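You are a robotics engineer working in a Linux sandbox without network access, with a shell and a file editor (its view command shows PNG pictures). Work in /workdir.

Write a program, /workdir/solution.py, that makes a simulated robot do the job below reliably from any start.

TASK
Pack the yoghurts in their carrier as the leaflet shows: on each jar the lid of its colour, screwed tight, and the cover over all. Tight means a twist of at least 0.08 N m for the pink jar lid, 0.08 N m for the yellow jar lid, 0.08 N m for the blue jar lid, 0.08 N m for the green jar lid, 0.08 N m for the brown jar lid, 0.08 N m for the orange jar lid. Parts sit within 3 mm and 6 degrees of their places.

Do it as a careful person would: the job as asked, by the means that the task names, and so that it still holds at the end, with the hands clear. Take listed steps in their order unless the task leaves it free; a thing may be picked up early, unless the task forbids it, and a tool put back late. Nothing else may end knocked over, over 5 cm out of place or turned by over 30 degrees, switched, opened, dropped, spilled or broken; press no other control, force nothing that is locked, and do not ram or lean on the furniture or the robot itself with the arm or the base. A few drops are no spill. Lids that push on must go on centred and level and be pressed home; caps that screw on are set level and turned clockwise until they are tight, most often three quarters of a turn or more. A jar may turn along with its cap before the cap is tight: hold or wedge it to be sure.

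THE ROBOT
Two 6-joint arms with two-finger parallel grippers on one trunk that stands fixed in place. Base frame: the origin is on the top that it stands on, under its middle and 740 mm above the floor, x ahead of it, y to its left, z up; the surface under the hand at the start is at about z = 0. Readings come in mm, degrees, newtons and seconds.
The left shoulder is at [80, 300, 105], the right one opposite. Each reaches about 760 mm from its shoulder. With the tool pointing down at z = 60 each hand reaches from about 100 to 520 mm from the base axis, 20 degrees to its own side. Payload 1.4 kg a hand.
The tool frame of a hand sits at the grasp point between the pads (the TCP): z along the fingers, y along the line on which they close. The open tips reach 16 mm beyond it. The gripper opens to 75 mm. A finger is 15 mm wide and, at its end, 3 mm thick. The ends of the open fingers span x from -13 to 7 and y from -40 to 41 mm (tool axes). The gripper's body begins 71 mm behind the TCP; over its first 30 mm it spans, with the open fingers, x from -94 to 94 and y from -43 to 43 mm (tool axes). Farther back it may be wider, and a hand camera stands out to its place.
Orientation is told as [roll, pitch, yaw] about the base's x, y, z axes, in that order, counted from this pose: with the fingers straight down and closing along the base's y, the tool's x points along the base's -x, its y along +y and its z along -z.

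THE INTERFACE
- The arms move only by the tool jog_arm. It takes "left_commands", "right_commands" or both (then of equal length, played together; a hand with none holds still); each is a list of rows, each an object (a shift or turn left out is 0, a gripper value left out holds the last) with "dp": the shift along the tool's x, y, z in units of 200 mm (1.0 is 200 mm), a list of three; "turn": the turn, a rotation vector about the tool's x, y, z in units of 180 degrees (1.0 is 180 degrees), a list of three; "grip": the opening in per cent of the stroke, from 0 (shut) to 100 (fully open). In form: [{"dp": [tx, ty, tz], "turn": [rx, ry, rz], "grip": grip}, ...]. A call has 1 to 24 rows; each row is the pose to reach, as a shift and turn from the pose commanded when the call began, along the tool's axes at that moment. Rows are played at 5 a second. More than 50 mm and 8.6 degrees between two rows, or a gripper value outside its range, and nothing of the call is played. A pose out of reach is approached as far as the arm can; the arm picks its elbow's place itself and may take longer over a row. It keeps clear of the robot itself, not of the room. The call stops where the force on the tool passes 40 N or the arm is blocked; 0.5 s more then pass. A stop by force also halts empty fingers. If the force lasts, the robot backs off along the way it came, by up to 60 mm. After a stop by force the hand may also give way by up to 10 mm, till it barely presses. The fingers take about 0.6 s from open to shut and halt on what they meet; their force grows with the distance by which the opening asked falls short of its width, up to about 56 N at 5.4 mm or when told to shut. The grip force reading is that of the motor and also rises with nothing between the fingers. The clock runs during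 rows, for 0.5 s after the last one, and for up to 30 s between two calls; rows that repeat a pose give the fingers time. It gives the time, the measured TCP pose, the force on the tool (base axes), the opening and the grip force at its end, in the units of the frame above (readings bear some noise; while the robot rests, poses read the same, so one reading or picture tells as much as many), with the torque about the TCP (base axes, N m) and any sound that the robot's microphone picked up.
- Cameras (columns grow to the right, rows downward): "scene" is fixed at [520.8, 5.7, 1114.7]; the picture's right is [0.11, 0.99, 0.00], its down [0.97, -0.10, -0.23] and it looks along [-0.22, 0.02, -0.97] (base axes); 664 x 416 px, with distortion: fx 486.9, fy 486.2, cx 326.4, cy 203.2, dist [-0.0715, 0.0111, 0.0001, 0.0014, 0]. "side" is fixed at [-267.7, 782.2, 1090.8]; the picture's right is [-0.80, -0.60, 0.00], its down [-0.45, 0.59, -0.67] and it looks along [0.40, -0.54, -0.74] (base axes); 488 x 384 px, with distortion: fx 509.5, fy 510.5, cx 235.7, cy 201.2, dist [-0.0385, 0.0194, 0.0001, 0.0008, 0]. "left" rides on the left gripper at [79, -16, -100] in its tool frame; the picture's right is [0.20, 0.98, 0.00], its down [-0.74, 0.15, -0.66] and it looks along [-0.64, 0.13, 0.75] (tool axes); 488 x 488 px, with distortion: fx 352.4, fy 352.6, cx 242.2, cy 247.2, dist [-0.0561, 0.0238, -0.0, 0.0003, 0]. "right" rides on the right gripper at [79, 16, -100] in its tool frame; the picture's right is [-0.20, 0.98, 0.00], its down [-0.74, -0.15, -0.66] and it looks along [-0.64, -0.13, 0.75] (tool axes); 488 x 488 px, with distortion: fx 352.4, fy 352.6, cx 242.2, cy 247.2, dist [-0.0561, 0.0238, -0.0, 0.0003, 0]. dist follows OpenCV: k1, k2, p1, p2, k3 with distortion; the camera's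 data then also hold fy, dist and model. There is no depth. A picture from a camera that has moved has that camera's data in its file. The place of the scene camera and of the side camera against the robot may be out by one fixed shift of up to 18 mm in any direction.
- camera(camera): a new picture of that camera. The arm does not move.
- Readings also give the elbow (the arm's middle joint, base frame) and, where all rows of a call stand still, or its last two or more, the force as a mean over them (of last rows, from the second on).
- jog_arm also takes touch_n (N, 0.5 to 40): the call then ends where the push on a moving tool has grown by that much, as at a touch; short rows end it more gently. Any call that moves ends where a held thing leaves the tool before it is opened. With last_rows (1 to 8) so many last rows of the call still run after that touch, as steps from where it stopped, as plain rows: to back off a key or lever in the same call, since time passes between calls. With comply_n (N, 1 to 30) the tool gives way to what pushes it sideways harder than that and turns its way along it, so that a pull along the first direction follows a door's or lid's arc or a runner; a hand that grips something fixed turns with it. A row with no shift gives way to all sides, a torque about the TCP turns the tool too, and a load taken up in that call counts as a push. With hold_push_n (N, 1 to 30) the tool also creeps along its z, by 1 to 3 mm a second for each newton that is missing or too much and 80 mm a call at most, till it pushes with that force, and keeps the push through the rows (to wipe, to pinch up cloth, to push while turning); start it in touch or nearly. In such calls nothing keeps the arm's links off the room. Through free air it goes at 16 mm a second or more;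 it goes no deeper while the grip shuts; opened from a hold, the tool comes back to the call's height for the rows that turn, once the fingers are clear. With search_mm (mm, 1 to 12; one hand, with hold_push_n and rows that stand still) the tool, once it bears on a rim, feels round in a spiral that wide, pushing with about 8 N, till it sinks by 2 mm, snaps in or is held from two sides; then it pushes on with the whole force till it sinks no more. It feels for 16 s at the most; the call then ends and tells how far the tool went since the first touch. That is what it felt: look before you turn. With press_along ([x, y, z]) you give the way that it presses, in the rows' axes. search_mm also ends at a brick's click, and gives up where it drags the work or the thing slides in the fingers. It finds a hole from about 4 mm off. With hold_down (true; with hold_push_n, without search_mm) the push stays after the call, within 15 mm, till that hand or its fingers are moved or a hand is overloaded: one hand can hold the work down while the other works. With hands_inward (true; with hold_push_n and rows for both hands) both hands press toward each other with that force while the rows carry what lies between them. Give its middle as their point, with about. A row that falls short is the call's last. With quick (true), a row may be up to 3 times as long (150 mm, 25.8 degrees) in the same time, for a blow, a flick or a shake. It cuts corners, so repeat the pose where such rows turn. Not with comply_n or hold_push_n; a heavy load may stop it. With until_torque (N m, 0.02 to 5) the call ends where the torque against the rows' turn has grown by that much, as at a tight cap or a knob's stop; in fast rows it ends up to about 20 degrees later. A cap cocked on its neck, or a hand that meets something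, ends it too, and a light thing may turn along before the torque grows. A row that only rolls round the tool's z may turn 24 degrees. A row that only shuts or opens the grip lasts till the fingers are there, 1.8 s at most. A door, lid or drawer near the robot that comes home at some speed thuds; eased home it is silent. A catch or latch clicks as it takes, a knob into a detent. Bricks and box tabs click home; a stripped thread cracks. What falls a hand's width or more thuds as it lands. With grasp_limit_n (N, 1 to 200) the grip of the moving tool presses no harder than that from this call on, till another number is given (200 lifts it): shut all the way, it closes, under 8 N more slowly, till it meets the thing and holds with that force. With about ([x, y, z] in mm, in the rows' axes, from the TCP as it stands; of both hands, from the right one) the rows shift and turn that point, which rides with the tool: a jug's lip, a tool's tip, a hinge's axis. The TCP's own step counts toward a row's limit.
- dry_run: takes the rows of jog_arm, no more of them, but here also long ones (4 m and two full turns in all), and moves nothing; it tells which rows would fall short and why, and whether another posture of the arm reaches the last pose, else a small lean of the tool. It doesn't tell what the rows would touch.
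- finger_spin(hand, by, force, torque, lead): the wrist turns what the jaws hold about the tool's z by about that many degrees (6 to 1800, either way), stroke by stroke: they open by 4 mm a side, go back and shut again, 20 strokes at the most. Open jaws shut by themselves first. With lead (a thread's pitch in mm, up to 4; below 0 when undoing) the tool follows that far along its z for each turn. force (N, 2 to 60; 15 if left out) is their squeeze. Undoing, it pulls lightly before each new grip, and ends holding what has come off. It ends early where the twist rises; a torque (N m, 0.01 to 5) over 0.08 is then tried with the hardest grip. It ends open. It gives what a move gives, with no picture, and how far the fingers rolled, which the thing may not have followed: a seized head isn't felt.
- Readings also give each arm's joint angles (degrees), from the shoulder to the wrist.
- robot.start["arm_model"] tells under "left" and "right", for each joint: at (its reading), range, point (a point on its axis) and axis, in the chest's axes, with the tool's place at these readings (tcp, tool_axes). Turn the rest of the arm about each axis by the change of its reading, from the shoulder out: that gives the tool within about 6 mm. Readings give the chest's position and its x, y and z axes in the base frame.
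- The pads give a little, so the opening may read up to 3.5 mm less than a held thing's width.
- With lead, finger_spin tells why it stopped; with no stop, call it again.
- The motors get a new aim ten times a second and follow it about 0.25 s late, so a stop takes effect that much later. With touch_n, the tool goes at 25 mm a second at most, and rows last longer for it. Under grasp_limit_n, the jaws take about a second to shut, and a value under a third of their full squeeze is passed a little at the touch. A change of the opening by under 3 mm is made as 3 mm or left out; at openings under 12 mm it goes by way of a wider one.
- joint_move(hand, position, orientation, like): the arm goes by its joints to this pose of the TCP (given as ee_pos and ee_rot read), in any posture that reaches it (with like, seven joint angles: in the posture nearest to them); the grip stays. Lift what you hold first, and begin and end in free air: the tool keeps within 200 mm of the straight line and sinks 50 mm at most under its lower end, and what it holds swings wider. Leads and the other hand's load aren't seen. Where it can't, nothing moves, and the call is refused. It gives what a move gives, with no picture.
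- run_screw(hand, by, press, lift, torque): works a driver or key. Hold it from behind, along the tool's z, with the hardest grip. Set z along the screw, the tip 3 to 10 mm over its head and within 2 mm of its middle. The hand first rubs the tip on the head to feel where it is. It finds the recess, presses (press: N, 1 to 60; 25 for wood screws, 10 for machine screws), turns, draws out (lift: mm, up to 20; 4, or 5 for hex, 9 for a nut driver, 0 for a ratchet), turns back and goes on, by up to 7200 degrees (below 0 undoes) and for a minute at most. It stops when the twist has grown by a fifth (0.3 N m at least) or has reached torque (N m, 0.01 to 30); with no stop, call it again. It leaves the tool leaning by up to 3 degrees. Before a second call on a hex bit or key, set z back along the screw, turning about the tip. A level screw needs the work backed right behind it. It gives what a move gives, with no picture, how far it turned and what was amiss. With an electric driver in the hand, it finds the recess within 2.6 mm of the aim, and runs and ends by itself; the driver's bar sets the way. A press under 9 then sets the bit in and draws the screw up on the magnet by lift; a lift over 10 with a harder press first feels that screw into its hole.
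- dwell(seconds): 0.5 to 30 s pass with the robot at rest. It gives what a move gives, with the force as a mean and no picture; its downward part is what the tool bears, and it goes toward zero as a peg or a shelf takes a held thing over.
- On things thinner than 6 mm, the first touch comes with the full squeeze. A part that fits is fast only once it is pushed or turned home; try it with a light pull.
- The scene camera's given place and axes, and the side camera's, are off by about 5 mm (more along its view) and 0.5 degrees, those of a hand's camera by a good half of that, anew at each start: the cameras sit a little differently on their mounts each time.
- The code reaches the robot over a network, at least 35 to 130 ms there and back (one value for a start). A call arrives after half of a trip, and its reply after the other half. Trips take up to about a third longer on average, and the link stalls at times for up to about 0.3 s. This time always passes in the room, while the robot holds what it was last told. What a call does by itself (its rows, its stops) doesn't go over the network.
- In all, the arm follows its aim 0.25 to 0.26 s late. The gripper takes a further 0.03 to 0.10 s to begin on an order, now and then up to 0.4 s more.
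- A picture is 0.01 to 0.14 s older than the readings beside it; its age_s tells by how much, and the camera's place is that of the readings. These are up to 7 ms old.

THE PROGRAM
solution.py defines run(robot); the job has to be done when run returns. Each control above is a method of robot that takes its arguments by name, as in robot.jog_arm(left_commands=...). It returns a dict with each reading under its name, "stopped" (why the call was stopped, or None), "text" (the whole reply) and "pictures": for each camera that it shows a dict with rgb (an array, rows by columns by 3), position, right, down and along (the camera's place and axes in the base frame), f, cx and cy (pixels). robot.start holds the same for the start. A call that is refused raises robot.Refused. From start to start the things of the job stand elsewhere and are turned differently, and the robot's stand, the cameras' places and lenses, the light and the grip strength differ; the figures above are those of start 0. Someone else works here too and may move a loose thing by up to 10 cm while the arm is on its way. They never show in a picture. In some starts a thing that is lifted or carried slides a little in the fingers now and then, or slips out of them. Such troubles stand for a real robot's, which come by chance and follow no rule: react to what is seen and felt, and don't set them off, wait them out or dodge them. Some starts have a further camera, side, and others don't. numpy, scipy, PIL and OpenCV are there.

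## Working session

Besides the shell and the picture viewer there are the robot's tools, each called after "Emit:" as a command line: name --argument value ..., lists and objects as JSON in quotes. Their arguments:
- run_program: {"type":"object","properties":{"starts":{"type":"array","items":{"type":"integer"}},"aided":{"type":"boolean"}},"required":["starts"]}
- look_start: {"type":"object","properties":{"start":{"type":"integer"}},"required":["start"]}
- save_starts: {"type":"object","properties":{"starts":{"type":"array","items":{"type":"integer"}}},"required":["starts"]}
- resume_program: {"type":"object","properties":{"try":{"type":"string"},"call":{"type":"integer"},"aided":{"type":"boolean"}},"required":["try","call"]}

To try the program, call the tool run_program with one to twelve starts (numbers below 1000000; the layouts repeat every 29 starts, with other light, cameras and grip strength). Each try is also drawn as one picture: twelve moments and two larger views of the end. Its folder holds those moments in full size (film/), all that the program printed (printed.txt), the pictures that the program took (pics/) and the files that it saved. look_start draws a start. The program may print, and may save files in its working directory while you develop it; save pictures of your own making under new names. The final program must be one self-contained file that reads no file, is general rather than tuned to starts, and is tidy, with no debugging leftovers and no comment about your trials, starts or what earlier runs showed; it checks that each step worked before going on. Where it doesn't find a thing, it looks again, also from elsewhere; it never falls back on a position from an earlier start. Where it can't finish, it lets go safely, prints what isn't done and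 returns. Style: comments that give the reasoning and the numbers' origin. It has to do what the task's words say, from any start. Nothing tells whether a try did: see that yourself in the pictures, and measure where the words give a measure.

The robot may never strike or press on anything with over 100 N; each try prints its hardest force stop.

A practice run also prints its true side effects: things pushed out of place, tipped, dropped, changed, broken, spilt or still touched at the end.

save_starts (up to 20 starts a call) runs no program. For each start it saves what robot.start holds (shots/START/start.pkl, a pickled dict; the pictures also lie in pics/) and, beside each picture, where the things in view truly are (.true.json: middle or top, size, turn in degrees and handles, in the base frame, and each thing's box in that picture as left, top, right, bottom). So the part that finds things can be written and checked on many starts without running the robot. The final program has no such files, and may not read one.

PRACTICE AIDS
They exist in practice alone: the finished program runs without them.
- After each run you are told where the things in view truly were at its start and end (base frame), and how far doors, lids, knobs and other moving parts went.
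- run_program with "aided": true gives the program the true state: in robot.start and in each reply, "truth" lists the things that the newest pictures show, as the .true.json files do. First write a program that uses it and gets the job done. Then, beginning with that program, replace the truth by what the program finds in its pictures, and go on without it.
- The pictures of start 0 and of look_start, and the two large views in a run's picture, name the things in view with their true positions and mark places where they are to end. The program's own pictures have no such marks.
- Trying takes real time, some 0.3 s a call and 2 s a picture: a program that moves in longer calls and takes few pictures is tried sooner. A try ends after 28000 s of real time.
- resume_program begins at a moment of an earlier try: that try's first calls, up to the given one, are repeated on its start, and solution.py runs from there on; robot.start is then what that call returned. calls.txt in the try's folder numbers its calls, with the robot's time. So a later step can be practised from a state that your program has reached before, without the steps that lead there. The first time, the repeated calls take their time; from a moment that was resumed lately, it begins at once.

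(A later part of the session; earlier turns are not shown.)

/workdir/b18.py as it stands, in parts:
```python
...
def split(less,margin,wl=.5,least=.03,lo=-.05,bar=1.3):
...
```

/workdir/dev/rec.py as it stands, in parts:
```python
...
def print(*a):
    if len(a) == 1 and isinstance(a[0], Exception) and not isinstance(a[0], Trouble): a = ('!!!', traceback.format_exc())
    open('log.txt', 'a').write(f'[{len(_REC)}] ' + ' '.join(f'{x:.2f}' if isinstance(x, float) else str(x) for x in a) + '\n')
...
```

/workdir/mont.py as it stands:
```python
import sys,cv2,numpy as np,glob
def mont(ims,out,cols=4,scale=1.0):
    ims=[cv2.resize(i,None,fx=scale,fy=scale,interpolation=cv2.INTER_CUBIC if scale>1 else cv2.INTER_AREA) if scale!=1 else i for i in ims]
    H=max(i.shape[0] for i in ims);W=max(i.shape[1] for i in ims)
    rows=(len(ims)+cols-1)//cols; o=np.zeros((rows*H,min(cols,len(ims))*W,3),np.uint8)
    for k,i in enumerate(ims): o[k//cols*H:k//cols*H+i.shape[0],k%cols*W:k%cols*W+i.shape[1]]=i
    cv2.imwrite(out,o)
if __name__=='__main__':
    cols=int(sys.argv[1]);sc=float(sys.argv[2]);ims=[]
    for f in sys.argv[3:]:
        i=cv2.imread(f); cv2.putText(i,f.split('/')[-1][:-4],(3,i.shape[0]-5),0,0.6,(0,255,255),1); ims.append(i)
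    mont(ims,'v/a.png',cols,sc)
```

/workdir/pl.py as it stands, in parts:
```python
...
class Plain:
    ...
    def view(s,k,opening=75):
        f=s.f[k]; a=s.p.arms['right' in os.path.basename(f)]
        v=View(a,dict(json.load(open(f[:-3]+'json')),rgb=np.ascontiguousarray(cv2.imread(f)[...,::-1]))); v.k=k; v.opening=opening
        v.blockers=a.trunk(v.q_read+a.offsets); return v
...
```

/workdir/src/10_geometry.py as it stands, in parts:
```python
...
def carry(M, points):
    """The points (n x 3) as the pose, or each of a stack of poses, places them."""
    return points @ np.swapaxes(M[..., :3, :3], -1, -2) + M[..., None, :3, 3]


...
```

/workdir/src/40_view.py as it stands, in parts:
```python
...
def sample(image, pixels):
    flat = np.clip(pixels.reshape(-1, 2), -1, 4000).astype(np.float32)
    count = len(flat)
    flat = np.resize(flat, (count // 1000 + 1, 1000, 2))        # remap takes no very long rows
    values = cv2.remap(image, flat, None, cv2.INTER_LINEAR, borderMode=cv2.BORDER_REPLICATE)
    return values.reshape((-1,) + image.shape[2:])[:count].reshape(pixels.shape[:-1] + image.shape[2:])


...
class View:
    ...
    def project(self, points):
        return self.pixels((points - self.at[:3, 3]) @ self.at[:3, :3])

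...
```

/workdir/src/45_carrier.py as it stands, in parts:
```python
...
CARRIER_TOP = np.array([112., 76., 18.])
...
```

```bash
cd /workdir; cat src/75_track.py
```

```text
# ---------------------------------------------------------------- knowing where the things are

class Tracker(Observer):
    """Finds the things, and checks in every picture that they are still where they were."""

    def in_the_way(self, *but):
        """Prisms round the things that may hide something, a little lean so that they spare their own edges."""
        prisms = [prism for thing in self.room.things if thing.at is not None and thing not in but
                  for prism in thing.prisms(less=2.5)]
        return prisms + [prism for arm in self.arms if arm.held not in but for prism in arm.load_prisms(arm.q)]

    def survey(self):
        self.wake()
        views = self.calibrate_on_carrier()
        for view in self.sweep(self.table_cells(), earlier=list(views)):
            views.append(view)
            self.note_carrier(view, search=False)
        self.recalibrate(views)
        self.sightings.clear()
        self.room.board = see_board(views)
        self.room.leaflets, self.room.right_edge = see_leaflets(views, self.room.board), see_right_edge(views)
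        self.find([thing for thing in self.room.things if thing.at is None], views)

    def resting(self, thing, at):
        """A prior for a thing that seems to stand flat, or None. Only on the board's rim is a slight tilt real."""
        floor, to_rim = (value[0] for value in self.room.floor_under(at[None, :3, 3]))
        height = floor + {'jar': JAR_HALF[2], 'lid': LID_HALF, 'cover': COVER_HALF[2]}[thing.kind]
        if tilt(at) > (14 if to_rim > 36 else 8) or at[2, 3] > height + 14:
            return None
        spread = 2.5 if to_rim > 6 else 12
        return lambda poses: np.c_[np.degrees(poses[:, :2, 2]), (poses[:, 2, 3] - height) / spread]

    def track(self, thing, views):
        """Updates a loose thing's pose, if the last of these views shows it about where it was."""
        prisms = self.in_the_way(thing)
        at, share = refit(thing, thing.at, views, self.resting(thing, thing.at), prisms)
        if share > .45:
            thing.at, thing.doubted = thing.alike(at, thing.at), False
        return share > .45

    def packed(self):
        return [thing for thing in self.room.things if thing.seat is not None]

    def laden_outline(self, at, view):
        """What is packed hides some of the carrier's edges, but has edges of its own."""
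        parts = [edges for thing in self.packed() for edges in moved_edges(outline_of(thing), at, thing.seat, view)]
        for edges in parts:
            edges.weight *= .5
        return carrier_outline(at, view) + parts

    def put_carrier(self, at):
        self.carrier.at = at
        for thing in self.packed():
            thing.at = at @ thing.seat

    def track_carrier(self, view):
        """Refines the carrier's pose from whatever shows of it, and tells whether nothing speaks against it.

        From one posture to the next an arm finds it within 1.5 mm and half a degree of the same place."""
        arm = view.arm
        self.put_carrier(arm.landmark)
        at, support = snap(arm.landmark, [view], self.laden_outline, (7, 5, 3, 2, 2),
                           staying_near(arm.landmark, 1.5, .5), self.in_the_way(self.carrier))
        on_steps, seen = support[0]
        if on_steps < .45 * (seen - 15):
            return False
        self.put_carrier(at)
        arm.landmark = arm.landmark @ twist(untwist(inv(arm.landmark) @ at) * on_steps / (on_steps + 100))
        return True

    def search_carrier(self, view):
        """Looks for the carrier anywhere in a view, and tells whether it is there."""
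        others = self.in_the_way(self.carrier, *self.packed())
        at = see_carrier(view, view.arm.landmark, True, outline=self.laden_outline, prisms=lambda at: others + [
            prism for thing in self.packed() for prism in thing.prisms(at @ thing.seat, 2.5)])
        if at is None:
            return False
        moved = untwist(inv(view.arm.landmark) @ at)
        if norm(moved[:2]) > 3 or abs(moved[5]) > 1:
            for arm in self.arms:
                arm.landmark = arm.landmark @ shift(*moved[:2]) @ turn(2, moved[5])
        self.put_carrier(view.arm.landmark)
        return True

    def track_held(self, view):
        """Updates the pose of the held lid or jar in the hand, where it may have slid or swung between the pads."""
        arm, thing = view.arm, view.arm.held
        across, play = (thing.side_held(arm.grip), 1.5) if arm.holds_squarely else (arm.grip[1, :3], 8)

        def colour_at(grips, loops):
            return np.array(loops[thing.kind].overlap(loop_pose(thing, view.tool @ grips), view, thing.colour))

        def size(grips):
            return (norm(arm.grip[:3, 3] - view.eye[:3, 3]) / norm(grips[..., :3, 3] - view.eye[:3, 3])) ** 2

        def fit(grip, reaches):
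            def between_pads(poses):
                now = inv(view.tool) @ poses
                return np.c_[now[:, 1, 3] / 1.5, np.degrees(now[:, 1, :3] - across) / play,
                             (now[:, :3, 3] - grip[:3, 3]) / 5, np.degrees(now[:, :3, 2] - grip[:3, 2]) / 5]

            at, share = refit(thing, view.tool @ grip, [view], between_pads, reaches=reaches, held=True)
            grip = inv(view.tool) @ at
            shown, coloured = colour_at(grip, SIDES)
            return share * coloured / (shown + 30) * min(size(grip), 1), grip

        worth, grip = fit(arm.grip, (3, 2, 1.5, 1, 1))
        if worth < .65:
            slips = np.array(combinations(*[np.arange(-21, 22, 3)] * 2, np.arange(-40, 41, 8)))
            grips = shift(slips[0], 0, slips[1]) @ pose(p=arm.grip[:3, 3]) @ turn(1, slips[2]) @ pose(arm.grip[:3, :3])
            gain = size(grips) * ([-.5, 1] @ (colour_at(grips, SIDES) + colour_at(grips, LOOPS)))
            gain -= [1, 1, .25] @ slips ** 2 / 12
            worth += .03
            for count in range(24):
                best = np.argmax(gain)
                gain[[1, 1, .2] @ (slips - slips[:, [best]]) ** 2 < 50] = -np.inf
                worth, grip = max((worth, grip), fit(grips[best], (4, 3, 2, 1, 1)), key=lambda fit: fit[0])
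                if worth > .72 - count / 200:
                    break
        if norm(untwist(inv(grip) @ arm.grip)[:5]) > 3:         # the prior has held it back
            worth, grip = max((worth - .05, grip), fit(grip, (3, 2, 1, 1)), key=lambda fit: fit[0])
        if worth > .5:
            arm.grip = thing.alike(grip, arm.grip)
        return worth > .5

    def track_cover(self, view, guess, swing_axis=None):
        """The pose of the cover over the carrier, or None. The guess rests on the other arm's calibration, and
        the cover may have swung between that arm's pads."""
        def fit(start):
            at, support = snap(start, [view], hovering_outline(self.carrier.at), (10, 7, 4, 2.5, 1.5, 1.5),
                               staying_near(start, 4, 1.5), self.in_the_way(self.cover))
            return support[0, 0] / (support[0, 1] + 6), at

        share, at = fit(guess)
        if share < .65 and swing_axis is not None:
            swings = swing_axis @ shift(*combinations((-10, 0, 10), [0], (0, 7))) @ turn(1, np.c_[[-12, -6, 0, 6, 12]])
            fits = [fit(start) for start in (swings @ inv(swing_axis) @ guess).reshape(-1, 4, 4)]
            share, at = max([(share + .05, at)] + fits, key=lambda fit: fit[0])
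        return at if share > .45 else None

    def notice(self, view):
        """Doubts the things that should show plainly in this view and don't."""
        for thing in self.room.things if self.room.board is not None else ():
            if thing.at is None or thing.seat is not None or thing.doubted or thing.doubts > 1:
                continue
            if norm(thing.at[:3, 3] - view.at[:3, 3]) > 400:
                continue
            prisms = self.in_the_way(thing)
            if thing.kind in LOOPS:
                at, loop = loop_pose(thing, thing.at), LOOPS[thing.kind]
                shown, coloured = loop.overlap(at, view, thing.colour)
                plain = shown > 450 and not hidden(view, carry(at, loop.ring[::4]), prisms).any()
                gone = plain and coloured < .2 * shown
            else:
                outline = cover_outline if thing is self.cover else carrier_outline
                on_steps, seen = snap(thing.at, [view], outline, (5, 3, 1.5), level_prior(2), prisms)[1][0]
                gone = seen > (50 if thing is self.cover else 120) and on_steps < .4 * seen
            if gone:
                thing.doubt()

    def look_closely(self, place, thing, unlike=(), arm=None):
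        """A view of a thing at a place, from a side unlike the given camera positions, by this arm if it can."""
        large = thing.kind not in LOOPS
        points = sunflower(12) * 125 + np.outer(np.resize([-45, 45], 12), UP) if large else sunflower(12) * 42
        points = place + np.r_[np.zeros((1, 3)), points]
        axis = UP if thing.at is None else thing.at[:3, 2]
        options = []
        for candidate in self.free_arms():
            q, cost = self.viewpoints(candidate, [place], (260, 310, 360) if large else (180, 215, 250, 300, 360))
            if len(q):
                shows, way = self.in_sight(candidate, q, points, [thing])
                cost += 10 * (1 - shows.mean(1)) + (norm(way[:, 0]) / (260 if large else 170)) ** 2
                cost += 4 * crowding(np.sin(np.radians(angle_between(way[:, 0], axis))), .7)
                cost += sum(3 * crowding(angle_between(way[:, 0], camera - place), 45) for camera in unlike)
                options.append((candidate, q, cost + (norm(q - candidate.q) / 200) ** 2 + 2 * (candidate is not arm)))
        for option in sorted(options, key=lambda option: option[2].min()):
            view = self.look_from(*option)
            if view:
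                return [view]
        return []

    def look_twice(self, place, thing, arm=None):
        views = self.look_closely(place, thing, arm=arm)
        return views + self.look_closely(place, thing, [view.at[:3, 3] for view in views], arm)

    def weigh_mouth(self, jar, at, views):
        """The pose with the mouth at the end that all looks so far speak for. A good look is worth about 0.06."""
        jar.evidence = min(jar.evidence + mouth_up(jar.colour, loop_pose(jar, at), views) * min(len(views), 2), .3)
        at, jar.evidence = at if jar.evidence >= 0 else upended(at), abs(jar.evidence)
        return at

    def accept(self, thing, worth, at, views):
        if worth <= .35:
            return False
        if thing is not self.cover:
            views = best_views(views, at[:3, 3], thing.colour)
        if thing.kind == 'jar':
            along = 0 if thing.at is None else thing.at[:3, 2] @ at[:3, 2]
            if abs(along) < .85:
                thing.evidence = .1 * (tilt(at) < 65)
            at = self.weigh_mouth(thing, upended(at) if along <= -.85 else at, views)
        thing.at = at
        self.track(thing, views)
        thing.doubted = worth < .5
        return True

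    def identify(self, things, views):
        """Finds these things in the views. Places that have a missing colour but no clear shape get a closer look."""
        if self.cover in things:
            self.accept(self.cover, *see_cover(views, self.room, self.carrier.at), views[-1:])
        unclear = []
        for colour in POCKETS:
            pair = self.lids[colour], self.jars[colour]

            def missing():
                return [thing for thing in pair if thing in things and thing.at is None]

            def known():
                return [thing for thing in pair if thing.at is not None]

            for place in colour_places(views, colour, self.room, known) if missing() else ():
                worth, at, thing = max(((*find_pot(thing, place, views), thing) for thing in missing()),
                                       key=lambda fit: fit[0])
                if not self.accept(thing, worth, at, views):
                    unclear.append((place, pair))
                if not missing():
                    break
        for place, pair in unclear:
            missing = [thing for thing in pair if thing in things and thing.at is None]
            close = self.look_twice(place, missing[0]) if missing else []
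            known = [thing for thing in pair if thing.at is not None]
            for place in colour_places(close, pair[0].colour, self.room, lambda: known):
                worth, at, thing = max(((*find_pot(thing, place, close), thing) for thing in missing),
                                       key=lambda fit: fit[0])
                if self.accept(thing, worth, at, close):
                    break

    def find(self, things, views=(), near=None):
        """Looks for things: in the given views, near a place, and then all over the table, twice."""
        for thing in things:
            thing.at, thing.doubted = None, False
        cells = self.table_cells()
        areas = [cells, cells] if near is None else [cells[norm((cells - near)[:, :2]) < 150], cells, cells]
        views = list(views)
        while True:
            if views:
                self.identify([thing for thing in things if thing.at is None], views)
            if not areas or all(thing.at is not None for thing in things):
                return
            views = list(self.sweep(areas.pop(0), 2.))

    def find_carrier_again(self):
        tried, self.carrier.doubted = [], False
        for way in 0, 0, 100, 100, 100:
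            place = self.carrier.at[:3, 3] + way * rot(2, 120 * len(tried))[:, 0]
            for view in self.look_closely(place, self.carrier, tried):
                if self.search_carrier(view):
                    return
                tried.append(view.at[:3, 3])
        raise Trouble('the carrier was not found again')

    def locate(self, thing, arm=None, unlike=()):
        """Makes sure of a loose thing's pose by looking at it anew, and gives the views that show it."""
        for _ in range(2):
            if thing.at is None:
                self.find([thing])
            if thing.at is None:
                break
            before = thing.at
            views = self.look_closely(before[:3, 3], thing, unlike, arm)
            sure = views and not thing.doubted and (thing.kind != 'jar' or tilt(before) < 30)
            if sure and self.track(thing, views) and norm(untwist(inv(before) @ thing.at)) < 9:
                return views
            views += self.look_closely(before[:3, 3], thing, [view.at[:3, 3] for view in views], arm)
            if views:
                fit = fit_cover(before, views) if thing is self.cover else find_pot(thing, before[:3, 3], views)
                if self.accept(thing, *fit, views):
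                    thing.doubted = False
                    thing.doubts *= norm((thing.at - before)[:3, 3]) < 15
                    return views
            self.find([thing], views, before[:3, 3])
            if thing.at is not None and norm((thing.at - before)[:3, 3]) < 10:          # it is just hard to see
                thing.doubted = False
                return views
        thing.losses += 1
        raise Trouble(f'the {thing.name} was not found')

    def review(self):
        """Looks after the things that are in doubt."""
        for thing in self.room.things:
            if thing.doubted and thing is self.carrier:
                self.find_carrier_again()
            elif thing.doubted and thing.at is not None:
                self.locate(thing)
```

```bash
cd /workdir; cat > x8.py <<'E'
from pl import *
import sys
for d in sorted(glob.glob('runs/026_*')):
    r=Plain(os.path.basename(d)); out=[]
    for a in r.p.arms:
        cols=[];wood=[]
        strip = np.array([(x, 0, CARRIER_TOP[2]) for x in range(-100, 101, 10)])
        for k in r.ks[2:30]:
            v=r.view(k)
            if v.arm is not a: continue
            px=v.project(carry(r.p.carrier.at,strip)); f=sample(v.free,px)>.9
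            if f.any(): cols.append(sample(v.rgb,px)[f])
            wood.append(np.median(v.rgb[v.free>.5],0))
        out.append((a.white, np.median(np.concatenate(cols),0) if cols else None, np.median(wood,0)))
    print(d,*out)
E
python3 x8.py
```

```text
runs/026_start290 (array([ 0.02,  0.  , -0.07]), array([222., 217., 204.]), array([175. , 162. , 137.5])) (array([ 0.01,  0.  , -0.04]), array([251., 244., 231.]), array([196.5, 168. , 139. ]))
runs/026_start291 (array([ 0.04,  0.  , -0.07]), array([149. , 141.5, 132. ]), array([116., 109.,  93.])) (array([ 0.  ,  0.  , -0.03]), array([196., 196., 189.]), array([152., 140., 124.]))
runs/026_start296 (array([ 0.03,  0.  , -0.1 ]), array([158., 153., 139.]), array([119., 104.,  80.])) (array([ 0.  ,  0.  , -0.06]), array([239., 237., 222.]), array([178., 157., 129.]))
runs/026_start297 (array([ 0.07,  0.  , -0.08]), array([194., 180., 167.]), array([149.5, 122. ,  92.5])) (array([-0.01,  0.  , -0.03]), array([191., 194., 188.]), array([140. , 128. , 106.5]))
runs/026_start299 (array([ 0.08,  0.  , -0.15]), array([156., 143., 122.]), array([128.5, 112. ,  92. ])) (array([-0.68,  0.  ,  0.  ]), array([127., 254., 255.]), array([105. , 206.5, 238. ]))
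runs/026_start305 (array([ 0.21,  0.  , -0.19]), array([176., 142., 117.]), array([136.5, 100. ,  73. ])) (array([ 0.01,  0.  , -0.08]), array([211. , 209.5, 194. ]), array([162.5, 144. , 111. ]))
runs/026_start307 (array([ 0.  ,  0.  , -0.05]), array([157. , 157.5, 149.5]), array([116., 112.,  99.])) (array([-0.01,  0.  , -0.07]), array([181.5, 182.5, 170. ]), array([139., 134., 110.]))
runs/026_start313 (array([ 0.  ,  0.  , -0.04]), array([251., 252., 240.]), array([171.5, 167.5, 145.5])) (array([0., 0., 0.]), array([255., 255., 255.]), array([223., 198., 159.]))
runs/026_start315 (array([ 0.07,  0.  , -0.09]), array([184. , 171. , 155.5]), array([146., 126., 109.])) (array([-0.01,  0.  , -0.04]), array([209. , 210.5, 200. ]), array([164., 162., 134.]))
runs/026_start317 (array([ 0.  ,  0.  , -0.05]), array([176., 176., 167.]), array([130., 120.,  94.])) (array([ 0.05,  0.  , -0.06]), array([223., 211., 198.]), array([158., 135., 108.]))
```

```bash
cd /workdir; ls shots | wc -l; cat > x9.py <<'E'
from pl import *
ims=[]
for d in ('026_start299','026_start313'):
    r=Plain(d)
    for side in 'left','right':
        ks=[k for k in r.ks if side in r.f[k]][:14]
        for k in ks[1:14:4]:
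            im=cv2.imread(r.f[k]); cv2.putText(im,f'{d[-3:]} {k} {side}',(3,18),0,.6,(0,0,255),2); ims.append(cv2.resize(im,(400,400)))
mont(ims,'m245.png',4)
E
python3 x9.py
```

```text
40
```

View /workdir/m245.png

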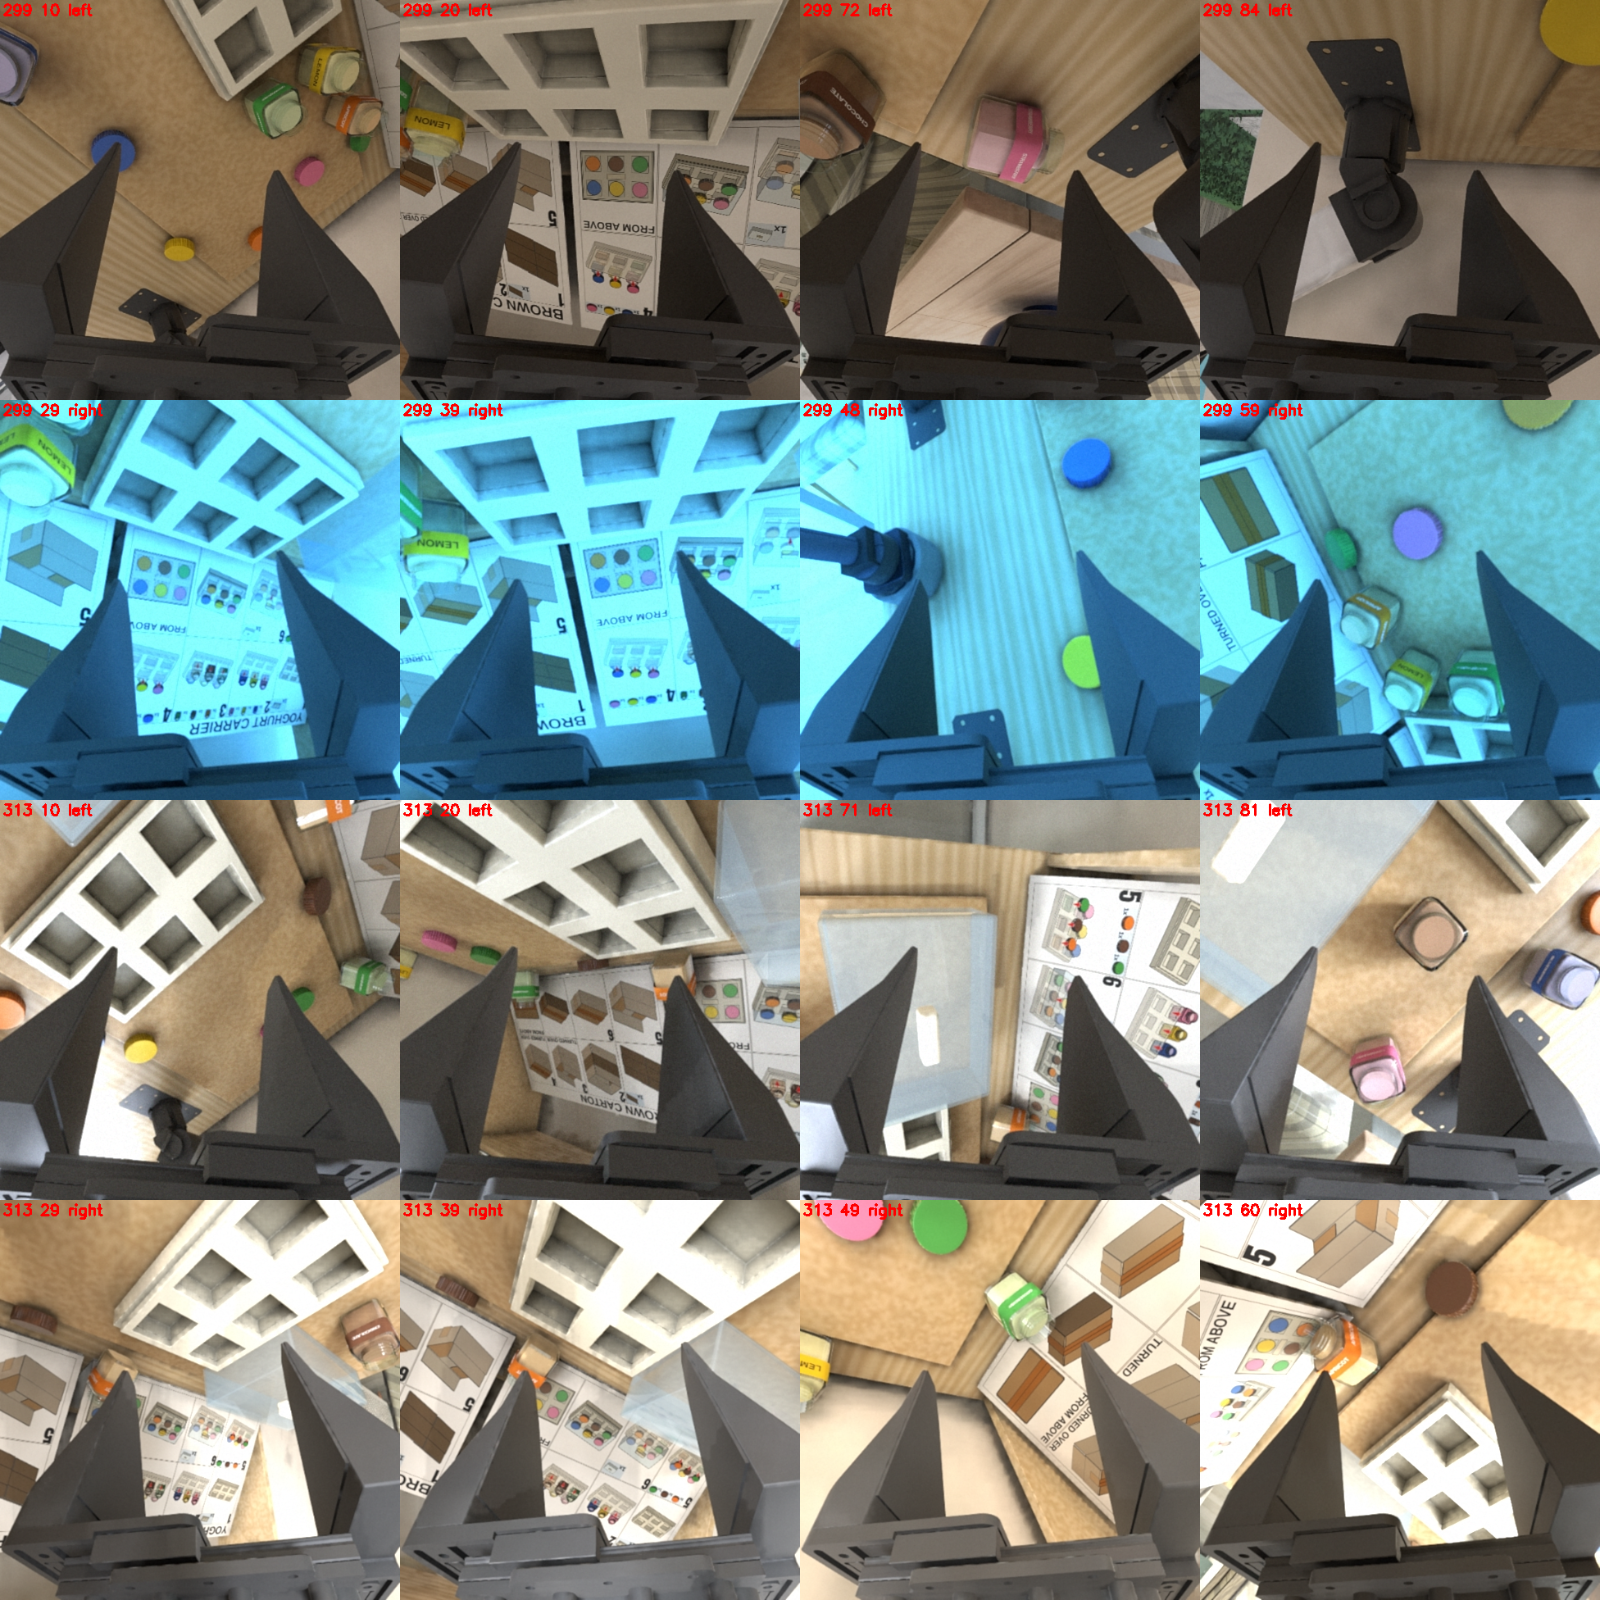

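Emit:
save_starts --starts '[1000,1001,1002,1003,1004,1005,1006,1007,1008,1009,1010,1011,1012,1013,1014,1015,1016,1017,1018,1019]'

```text
shots/1000: start.pkl, pics/000_scene.true.json, pics/000_right.true.json, pics/000_left.true.json, pics/000_side.true.json
shots/1001: start.pkl, pics/000_scene.true.json, pics/000_right.true.json, pics/000_left.true.json, pics/000_side.true.json
shots/1002: start.pkl, pics/000_scene.true.json, pics/000_right.true.json, pics/000_left.true.json, pics/000_side.true.json
shots/1003: start.pkl, pics/000_scene.true.json, pics/000_right.true.json, pics/000_left.true.json, pics/000_side.true.json
shots/1004: start.pkl, pics/000_scene.true.json, pics/000_right.true.json, pics/000_left.true.json, pics/000_side.true.json
shots/1005: start.pkl, pics/000_scene.true.json, pics/000_right.true.json, pics/000_left.true.json, pics/000_side.true.json
shots/1006: start.pkl, pics/000_scene.true.json, pics/000_right.true.json, pics/000_left.true.json, pics/000_side.true.json
shots/1007: start.pkl, pics/000_scene.true.json, pics/000_right.true.json, pics/000_left.true.json, pics/000_side.true.json
shots/1008: start.pkl, pics/000_scene.true.json, pics/000_right.true.json, pics/000_left.true.json, pics/000_side.true.json
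shots/1009: start.pkl, pics/000_scene.true.json, pics/000_right.true.json, pics/000_left.true.json, pics/000_side.true.json
shots/1010: start.pkl, pics/000_scene.true.json, pics/000_right.true.json, pics/000_left.true.json, pics/000_side.true.json
shots/1011: start.pkl, pics/000_scene.true.json, pics/000_right.true.json, pics/000_left.true.json, pics/000_side.true.json
shots/1012: start.pkl, pics/000_scene.true.json, pics/000_right.true.json, pics/000_left.true.json, pics/000_side.true.json
shots/1013: start.pkl, pics/000_scene.true.json, pics/000_right.true.json, pics/000_left.true.json, pics/000_side.true.json
shots/1014: start.pkl, pics/000_scene.true.json, pics/000_right.true.json, pics/000_left.true.json, pics/000_side.true.json
shots/1015: start.pkl, pics/000_scene.true.json, pics/000_right.true.json, pics/000_left.true.json, pics/000_side.true.json
shots/1016: start.pkl, pics/000_scene.true.json, pics/000_right.true.json, pics/000_left.true.json, pics/000_side.true.json
shots/1017: start.pkl, pics/000_scene.true.json, pics/000_right.true.json, pics/000_left.true.json, pics/000_side.true.json
shots/1018: start.pkl, pics/000_scene.true.json, pics/000_right.true.json, pics/000_left.true.json, pics/000_side.true.json
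shots/1019: start.pkl, pics/000_scene.true.json, pics/000_right.true.json, pics/000_left.true.json, pics/000_side.true.json
```

```bash
cd /workdir; df -h . | tail -1; ls shots | tr '\n' ' '; ls runs | wc -l
```

```text
/dev/vda        252G   13G   69G  15% /
0 1 10 1000 1001 1002 1003 1004 1005 1006 1007 1008 1009 1010 1011 1012 1013 1014 1015 1016 1017 1018 1019 11 12 13 14 15 16 17 18 19 2 20 21 22 23 24 25 26 27 28 29 3 30 31 32 33 34 35 36 37 38 39 4 5 6 7 8 9 95
```

Emit:
save_starts --starts '[1020,1021,1022,1023,1024,1025,1026,1027,1028,1029,1030,1031,1032,1033,1034,1035,1036,1037,1038,1039]'

```text
shots/1020: start.pkl, pics/000_scene.true.json, pics/000_right.true.json, pics/000_left.true.json, pics/000_side.true.json
shots/1021: start.pkl, pics/000_scene.true.json, pics/000_right.true.json, pics/000_left.true.json, pics/000_side.true.json
shots/1022: start.pkl, pics/000_scene.true.json, pics/000_right.true.json, pics/000_left.true.json, pics/000_side.true.json
shots/1023: start.pkl, pics/000_scene.true.json, pics/000_right.true.json, pics/000_left.true.json, pics/000_side.true.json
shots/1024: start.pkl, pics/000_scene.true.json, pics/000_right.true.json, pics/000_left.true.json, pics/000_side.true.json
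shots/1025: start.pkl, pics/000_scene.true.json, pics/000_right.true.json, pics/000_left.true.json, pics/000_side.true.json
shots/1026: start.pkl, pics/000_scene.true.json, pics/000_right.true.json, pics/000_left.true.json, pics/000_side.true.json
shots/1027: start.pkl, pics/000_scene.true.json, pics/000_right.true.json, pics/000_left.true.json, pics/000_side.true.json
shots/1028: start.pkl, pics/000_scene.true.json, pics/000_right.true.json, pics/000_left.true.json, pics/000_side.true.json
shots/1029: start.pkl, pics/000_scene.true.json, pics/000_right.true.json, pics/000_left.true.json, pics/000_side.true.json
shots/1030: start.pkl, pics/000_scene.true.json, pics/000_right.true.json, pics/000_left.true.json, pics/000_side.true.json
shots/1031: start.pkl, pics/000_scene.true.json, pics/000_right.true.json, pics/000_left.true.json, pics/000_side.true.json
shots/1032: start.pkl, pics/000_scene.true.json, pics/000_right.true.json, pics/000_left.true.json, pics/000_side.true.json
shots/1033: start.pkl, pics/000_scene.true.json, pics/000_right.true.json, pics/000_left.true.json, pics/000_side.true.json
shots/1034: start.pkl, pics/000_scene.true.json, pics/000_right.true.json, pics/000_left.true.json, pics/000_side.true.json
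shots/1035: start.pkl, pics/000_scene.true.json, pics/000_right.true.json, pics/000_left.true.json, pics/000_side.true.json
shots/1036: start.pkl, pics/000_scene.true.json, pics/000_right.true.json, pics/000_left.true.json, pics/000_side.true.json
shots/1037: start.pkl, pics/000_scene.true.json, pics/000_right.true.json, pics/000_left.true.json, pics/000_side.true.json
shots/1038: start.pkl, pics/000_scene.true.json, pics/000_right.true.json, pics/000_left.true.json, pics/000_side.true.json
shots/1039: start.pkl, pics/000_scene.true.json, pics/000_right.true.json, pics/000_left.true.json, pics/000_side.true.json
```

Emit:
save_starts --starts '[1040,1041,1042,1043,1044,1045,1046,1047,1048,1049,1050,1051,1052,1053,1054,1055,1056,1057,1058,1059]'

```text
shots/1040: start.pkl, pics/000_scene.true.json, pics/000_right.true.json, pics/000_left.true.json, pics/000_side.true.json
shots/1041: start.pkl, pics/000_scene.true.json, pics/000_right.true.json, pics/000_left.true.json, pics/000_side.true.json
shots/1042: start.pkl, pics/000_scene.true.json, pics/000_right.true.json, pics/000_left.true.json, pics/000_side.true.json
shots/1043: start.pkl, pics/000_scene.true.json, pics/000_right.true.json, pics/000_left.true.json, pics/000_side.true.json
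shots/1044: start.pkl, pics/000_scene.true.json, pics/000_right.true.json, pics/000_left.true.json, pics/000_side.true.json
shots/1045: start.pkl, pics/000_scene.true.json, pics/000_right.true.json, pics/000_left.true.json, pics/000_side.true.json
shots/1046: start.pkl, pics/000_scene.true.json, pics/000_right.true.json, pics/000_left.true.json, pics/000_side.true.json
shots/1047: start.pkl, pics/000_scene.true.json, pics/000_right.true.json, pics/000_left.true.json, pics/000_side.true.json
shots/1048: start.pkl, pics/000_scene.true.json, pics/000_right.true.json, pics/000_left.true.json, pics/000_side.true.json
shots/1049: start.pkl, pics/000_scene.true.json, pics/000_right.true.json, pics/000_left.true.json, pics/000_side.true.json
shots/1050: start.pkl, pics/000_scene.true.json, pics/000_right.true.json, pics/000_left.true.json, pics/000_side.true.json
shots/1051: start.pkl, pics/000_scene.true.json, pics/000_right.true.json, pics/000_left.true.json, pics/000_side.true.json
shots/1052: start.pkl, pics/000_scene.true.json, pics/000_right.true.json, pics/000_left.true.json, pics/000_side.true.json
shots/1053: start.pkl, pics/000_scene.true.json, pics/000_right.true.json, pics/000_left.true.json, pics/000_side.true.json
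shots/1054: start.pkl, pics/000_scene.true.json, pics/000_right.true.json, pics/000_left.true.json, pics/000_side.true.json
shots/1055: start.pkl, pics/000_scene.true.json, pics/000_right.true.json, pics/000_left.true.json, pics/000_side.true.json
shots/1056: start.pkl, pics/000_scene.true.json, pics/000_right.true.json, pics/000_left.true.json, pics/000_side.true.json
shots/1057: start.pkl, pics/000_scene.true.json, pics/000_right.true.json, pics/000_left.true.json, pics/000_side.true.json
shots/1058: start.pkl, pics/000_scene.true.json, pics/000_right.true.json, pics/000_left.true.json, pics/000_side.true.json
shots/1059: start.pkl, pics/000_scene.true.json, pics/000_right.true.json, pics/000_left.true.json, pics/000_side.true.json
```

Emit:
save_starts --starts '[1060,1061,1062,1063,1064,1065,1066,1067,1068,1069,1070,1071,1072,1073,1074,1075,1076,1077,1078,1079]'

```text
shots/1060: start.pkl, pics/000_scene.true.json, pics/000_right.true.json, pics/000_left.true.json, pics/000_side.true.json
shots/1061: start.pkl, pics/000_scene.true.json, pics/000_right.true.json, pics/000_left.true.json, pics/000_side.true.json
shots/1062: start.pkl, pics/000_scene.true.json, pics/000_right.true.json, pics/000_left.true.json, pics/000_side.true.json
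shots/1063: start.pkl, pics/000_scene.true.json, pics/000_right.true.json, pics/000_left.true.json, pics/000_side.true.json
shots/1064: start.pkl, pics/000_scene.true.json, pics/000_right.true.json, pics/000_left.true.json, pics/000_side.true.json
shots/1065: start.pkl, pics/000_scene.true.json, pics/000_right.true.json, pics/000_left.true.json, pics/000_side.true.json
shots/1066: start.pkl, pics/000_scene.true.json, pics/000_right.true.json, pics/000_left.true.json, pics/000_side.true.json
shots/1067: start.pkl, pics/000_scene.true.json, pics/000_right.true.json, pics/000_left.true.json, pics/000_side.true.json
shots/1068: start.pkl, pics/000_scene.true.json, pics/000_right.true.json, pics/000_left.true.json, pics/000_side.true.json
shots/1069: start.pkl, pics/000_scene.true.json, pics/000_right.true.json, pics/000_left.true.json, pics/000_side.true.json
shots/1070: start.pkl, pics/000_scene.true.json, pics/000_right.true.json, pics/000_left.true.json, pics/000_side.true.json
shots/1071: start.pkl, pics/000_scene.true.json, pics/000_right.true.json, pics/000_left.true.json, pics/000_side.true.json
shots/1072: start.pkl, pics/000_scene.true.json, pics/000_right.true.json, pics/000_left.true.json, pics/000_side.true.json
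shots/1073: start.pkl, pics/000_scene.true.json, pics/000_right.true.json, pics/000_left.true.json, pics/000_side.true.json
shots/1074: start.pkl, pics/000_scene.true.json, pics/000_right.true.json, pics/000_left.true.json, pics/000_side.true.json
shots/1075: start.pkl, pics/000_scene.true.json, pics/000_right.true.json, pics/000_left.true.json, pics/000_side.true.json
shots/1076: start.pkl, pics/000_scene.true.json, pics/000_right.true.json, pics/000_left.true.json, pics/000_side.true.json
shots/1077: start.pkl, pics/000_scene.true.json, pics/000_right.true.json, pics/000_left.true.json, pics/000_side.true.json
shots/1078: start.pkl, pics/000_scene.true.json, pics/000_right.true.json, pics/000_left.true.json, pics/000_side.true.json
shots/1079: start.pkl, pics/000_scene.true.json, pics/000_right.true.json, pics/000_left.true.json, pics/000_side.true.json
```

Emit:
save_starts --starts '[1080,1081,1082,1083,1084,1085,1086,1087,1088,1089,1090,1091,1092,1093,1094,1095,1096,1097,1098,1099]'

```text
shots/1080: start.pkl, pics/000_scene.true.json, pics/000_right.true.json, pics/000_left.true.json, pics/000_side.true.json
shots/1081: start.pkl, pics/000_scene.true.json, pics/000_right.true.json, pics/000_left.true.json, pics/000_side.true.json
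shots/1082: start.pkl, pics/000_scene.true.json, pics/000_right.true.json, pics/000_left.true.json, pics/000_side.true.json
shots/1083: start.pkl, pics/000_scene.true.json, pics/000_right.true.json, pics/000_left.true.json, pics/000_side.true.json
shots/1084: start.pkl, pics/000_scene.true.json, pics/000_right.true.json, pics/000_left.true.json, pics/000_side.true.json
shots/1085: start.pkl, pics/000_scene.true.json, pics/000_right.true.json, pics/000_left.true.json, pics/000_side.true.json
shots/1086: start.pkl, pics/000_scene.true.json, pics/000_right.true.json, pics/000_left.true.json, pics/000_side.true.json
shots/1087: start.pkl, pics/000_scene.true.json, pics/000_right.true.json, pics/000_left.true.json, pics/000_side.true.json
shots/1088: start.pkl, pics/000_scene.true.json, pics/000_right.true.json, pics/000_left.true.json, pics/000_side.true.json
shots/1089: start.pkl, pics/000_scene.true.json, pics/000_right.true.json, pics/000_left.true.json, pics/000_side.true.json
shots/1090: start.pkl, pics/000_scene.true.json, pics/000_right.true.json, pics/000_left.true.json, pics/000_side.true.json
shots/1091: start.pkl, pics/000_scene.true.json, pics/000_right.true.json, pics/000_left.true.json, pics/000_side.true.json
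shots/1092: start.pkl, pics/000_scene.true.json, pics/000_right.true.json, pics/000_left.true.json, pics/000_side.true.json
shots/1093: start.pkl, pics/000_scene.true.json, pics/000_right.true.json, pics/000_left.true.json, pics/000_side.true.json
shots/1094: start.pkl, pics/000_scene.true.json, pics/000_right.true.json, pics/000_left.true.json, pics/000_side.true.json
shots/1095: start.pkl, pics/000_scene.true.json, pics/000_right.true.json, pics/000_left.true.json, pics/000_side.true.json
shots/1096: start.pkl, pics/000_scene.true.json, pics/000_right.true.json, pics/000_left.true.json, pics/000_side.true.json
shots/1097: start.pkl, pics/000_scene.true.json, pics/000_right.true.json, pics/000_left.true.json, pics/000_side.true.json
shots/1098: start.pkl, pics/000_scene.true.json, pics/000_right.true.json, pics/000_left.true.json, pics/000_side.true.json
shots/1099: start.pkl, pics/000_scene.true.json, pics/000_right.true.json, pics/000_left.true.json, pics/000_side.true.json
```

```bash
cd /workdir; cat > x10.py <<'E'
from dl import *
ims=[]
for s in range(1000,1100):
    for side in 'left','right':
        im=cv2.imread(f'shots/{s}/pics/000_{side}.png'); im=cv2.resize(im,(100,100),interpolation=cv2.INTER_AREA); cv2.putText(im,f'{s-1000}{side[0]}',(2,96),0,.4,(0,255,255),1); ims.append(im)
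mont(ims,'m246.png',16)
E
python3 x10.py
```

```text
(no output)
```

View /workdir/m246.png

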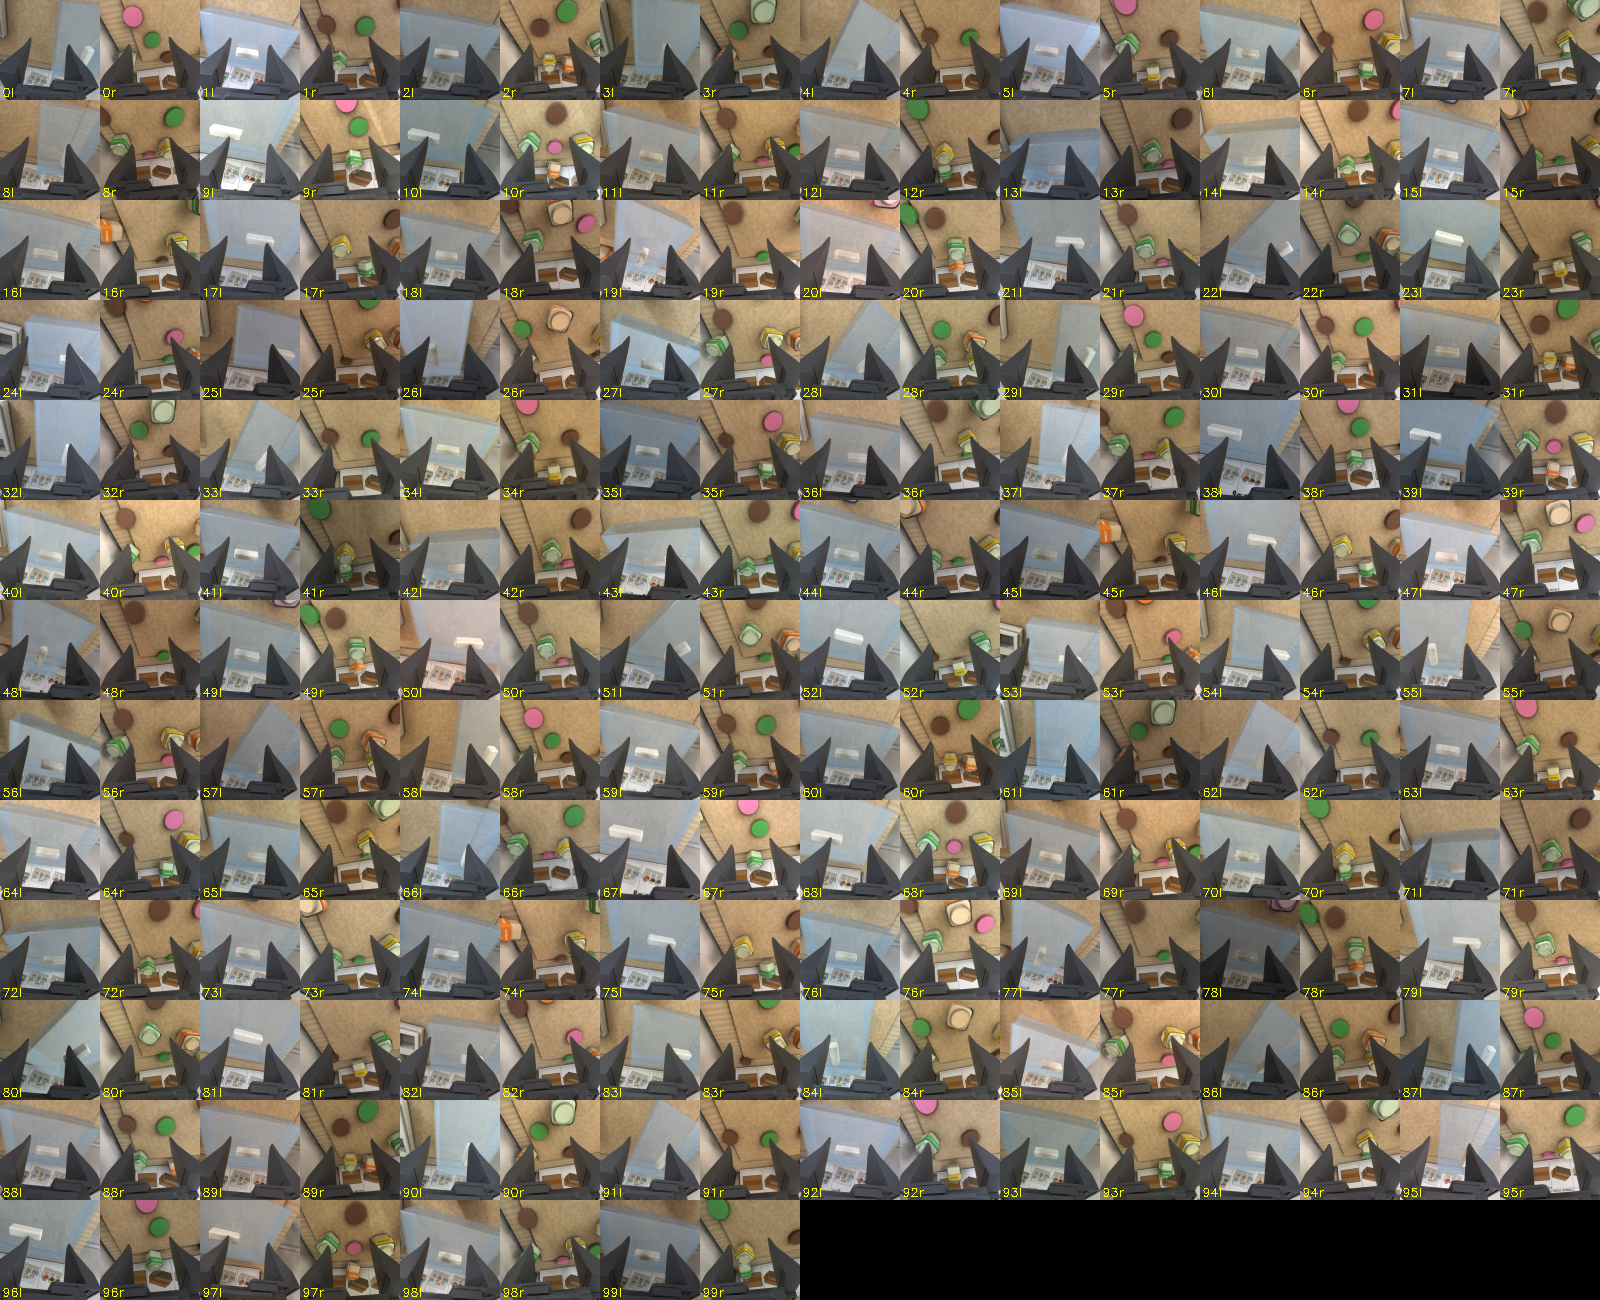

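```bash
cd /workdir; ls runs/026_start299/pics | head -20; ls runs/026_start299; cat runs/026_start299/pics/000_right.json; cat > x11.py <<'E'
from pl import *
ims=[]
for f in sorted(glob.glob('runs/026_start299/pics/*right.png'))[:4]+sorted(glob.glob('runs/026_start299/pics/*right.png'),key=lambda f:int(os.path.basename(f).split('_')[0]))[-80::20]:
    im=cv2.imread(f); cv2.putText(im,os.path.basename(f),(3,18),0,.6,(0,0,255),2); ims.append(cv2.resize(im,(300,300)))
mont(ims,'m247.png',4)
E
python3 x11.py; cat runs/026_start313/calls.txt | wc -l; grep -n "left the tool\|finger_spin" runs/026_start313/calls.txt | head; sed -n 1,12p runs/026_start313/calls.txt
```

```text
000_left.json
000_left.png
000_right.json
000_right.png
000_scene.json
000_scene.png
000_side.json
000_side.png
001_left.json
001_left.png
004_right.json
004_right.png
010_left.json
010_left.png
013_left.json
013_left.png
015_left.json
015_left.png
018_left.json
018_left.png
cal.pkl
calls.txt
film
film.png
pics
printed.txt
solution.py
{"position": [321.4, -281.6, 224.0], "right": [0.2012, 0.9795, -0.0012], "down": [0.7553, -0.1544, 0.6369], "along": [0.6237, -0.129, -0.7709], "f": 352.4, "cx": 242.2, "cy": 247.2, "fy": 352.6, "dist": [-0.0561, 0.0238, -0.0, 0.0003, 0], "model": "radial", "age_s": 0.036}1331
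1 0.1 s camera
2 1.4 s jog_arm
3 2.2 s joint_move
4 2.3 s camera
5 3.6 s jog_arm
6 4.4 s joint_move
7 6.6 s jog_arm
8 11.3 s jog_arm
9 11.4 s camera
10 15.8 s jog_arm
11 16.0 s camera
12 19.4 s jog_arm
```

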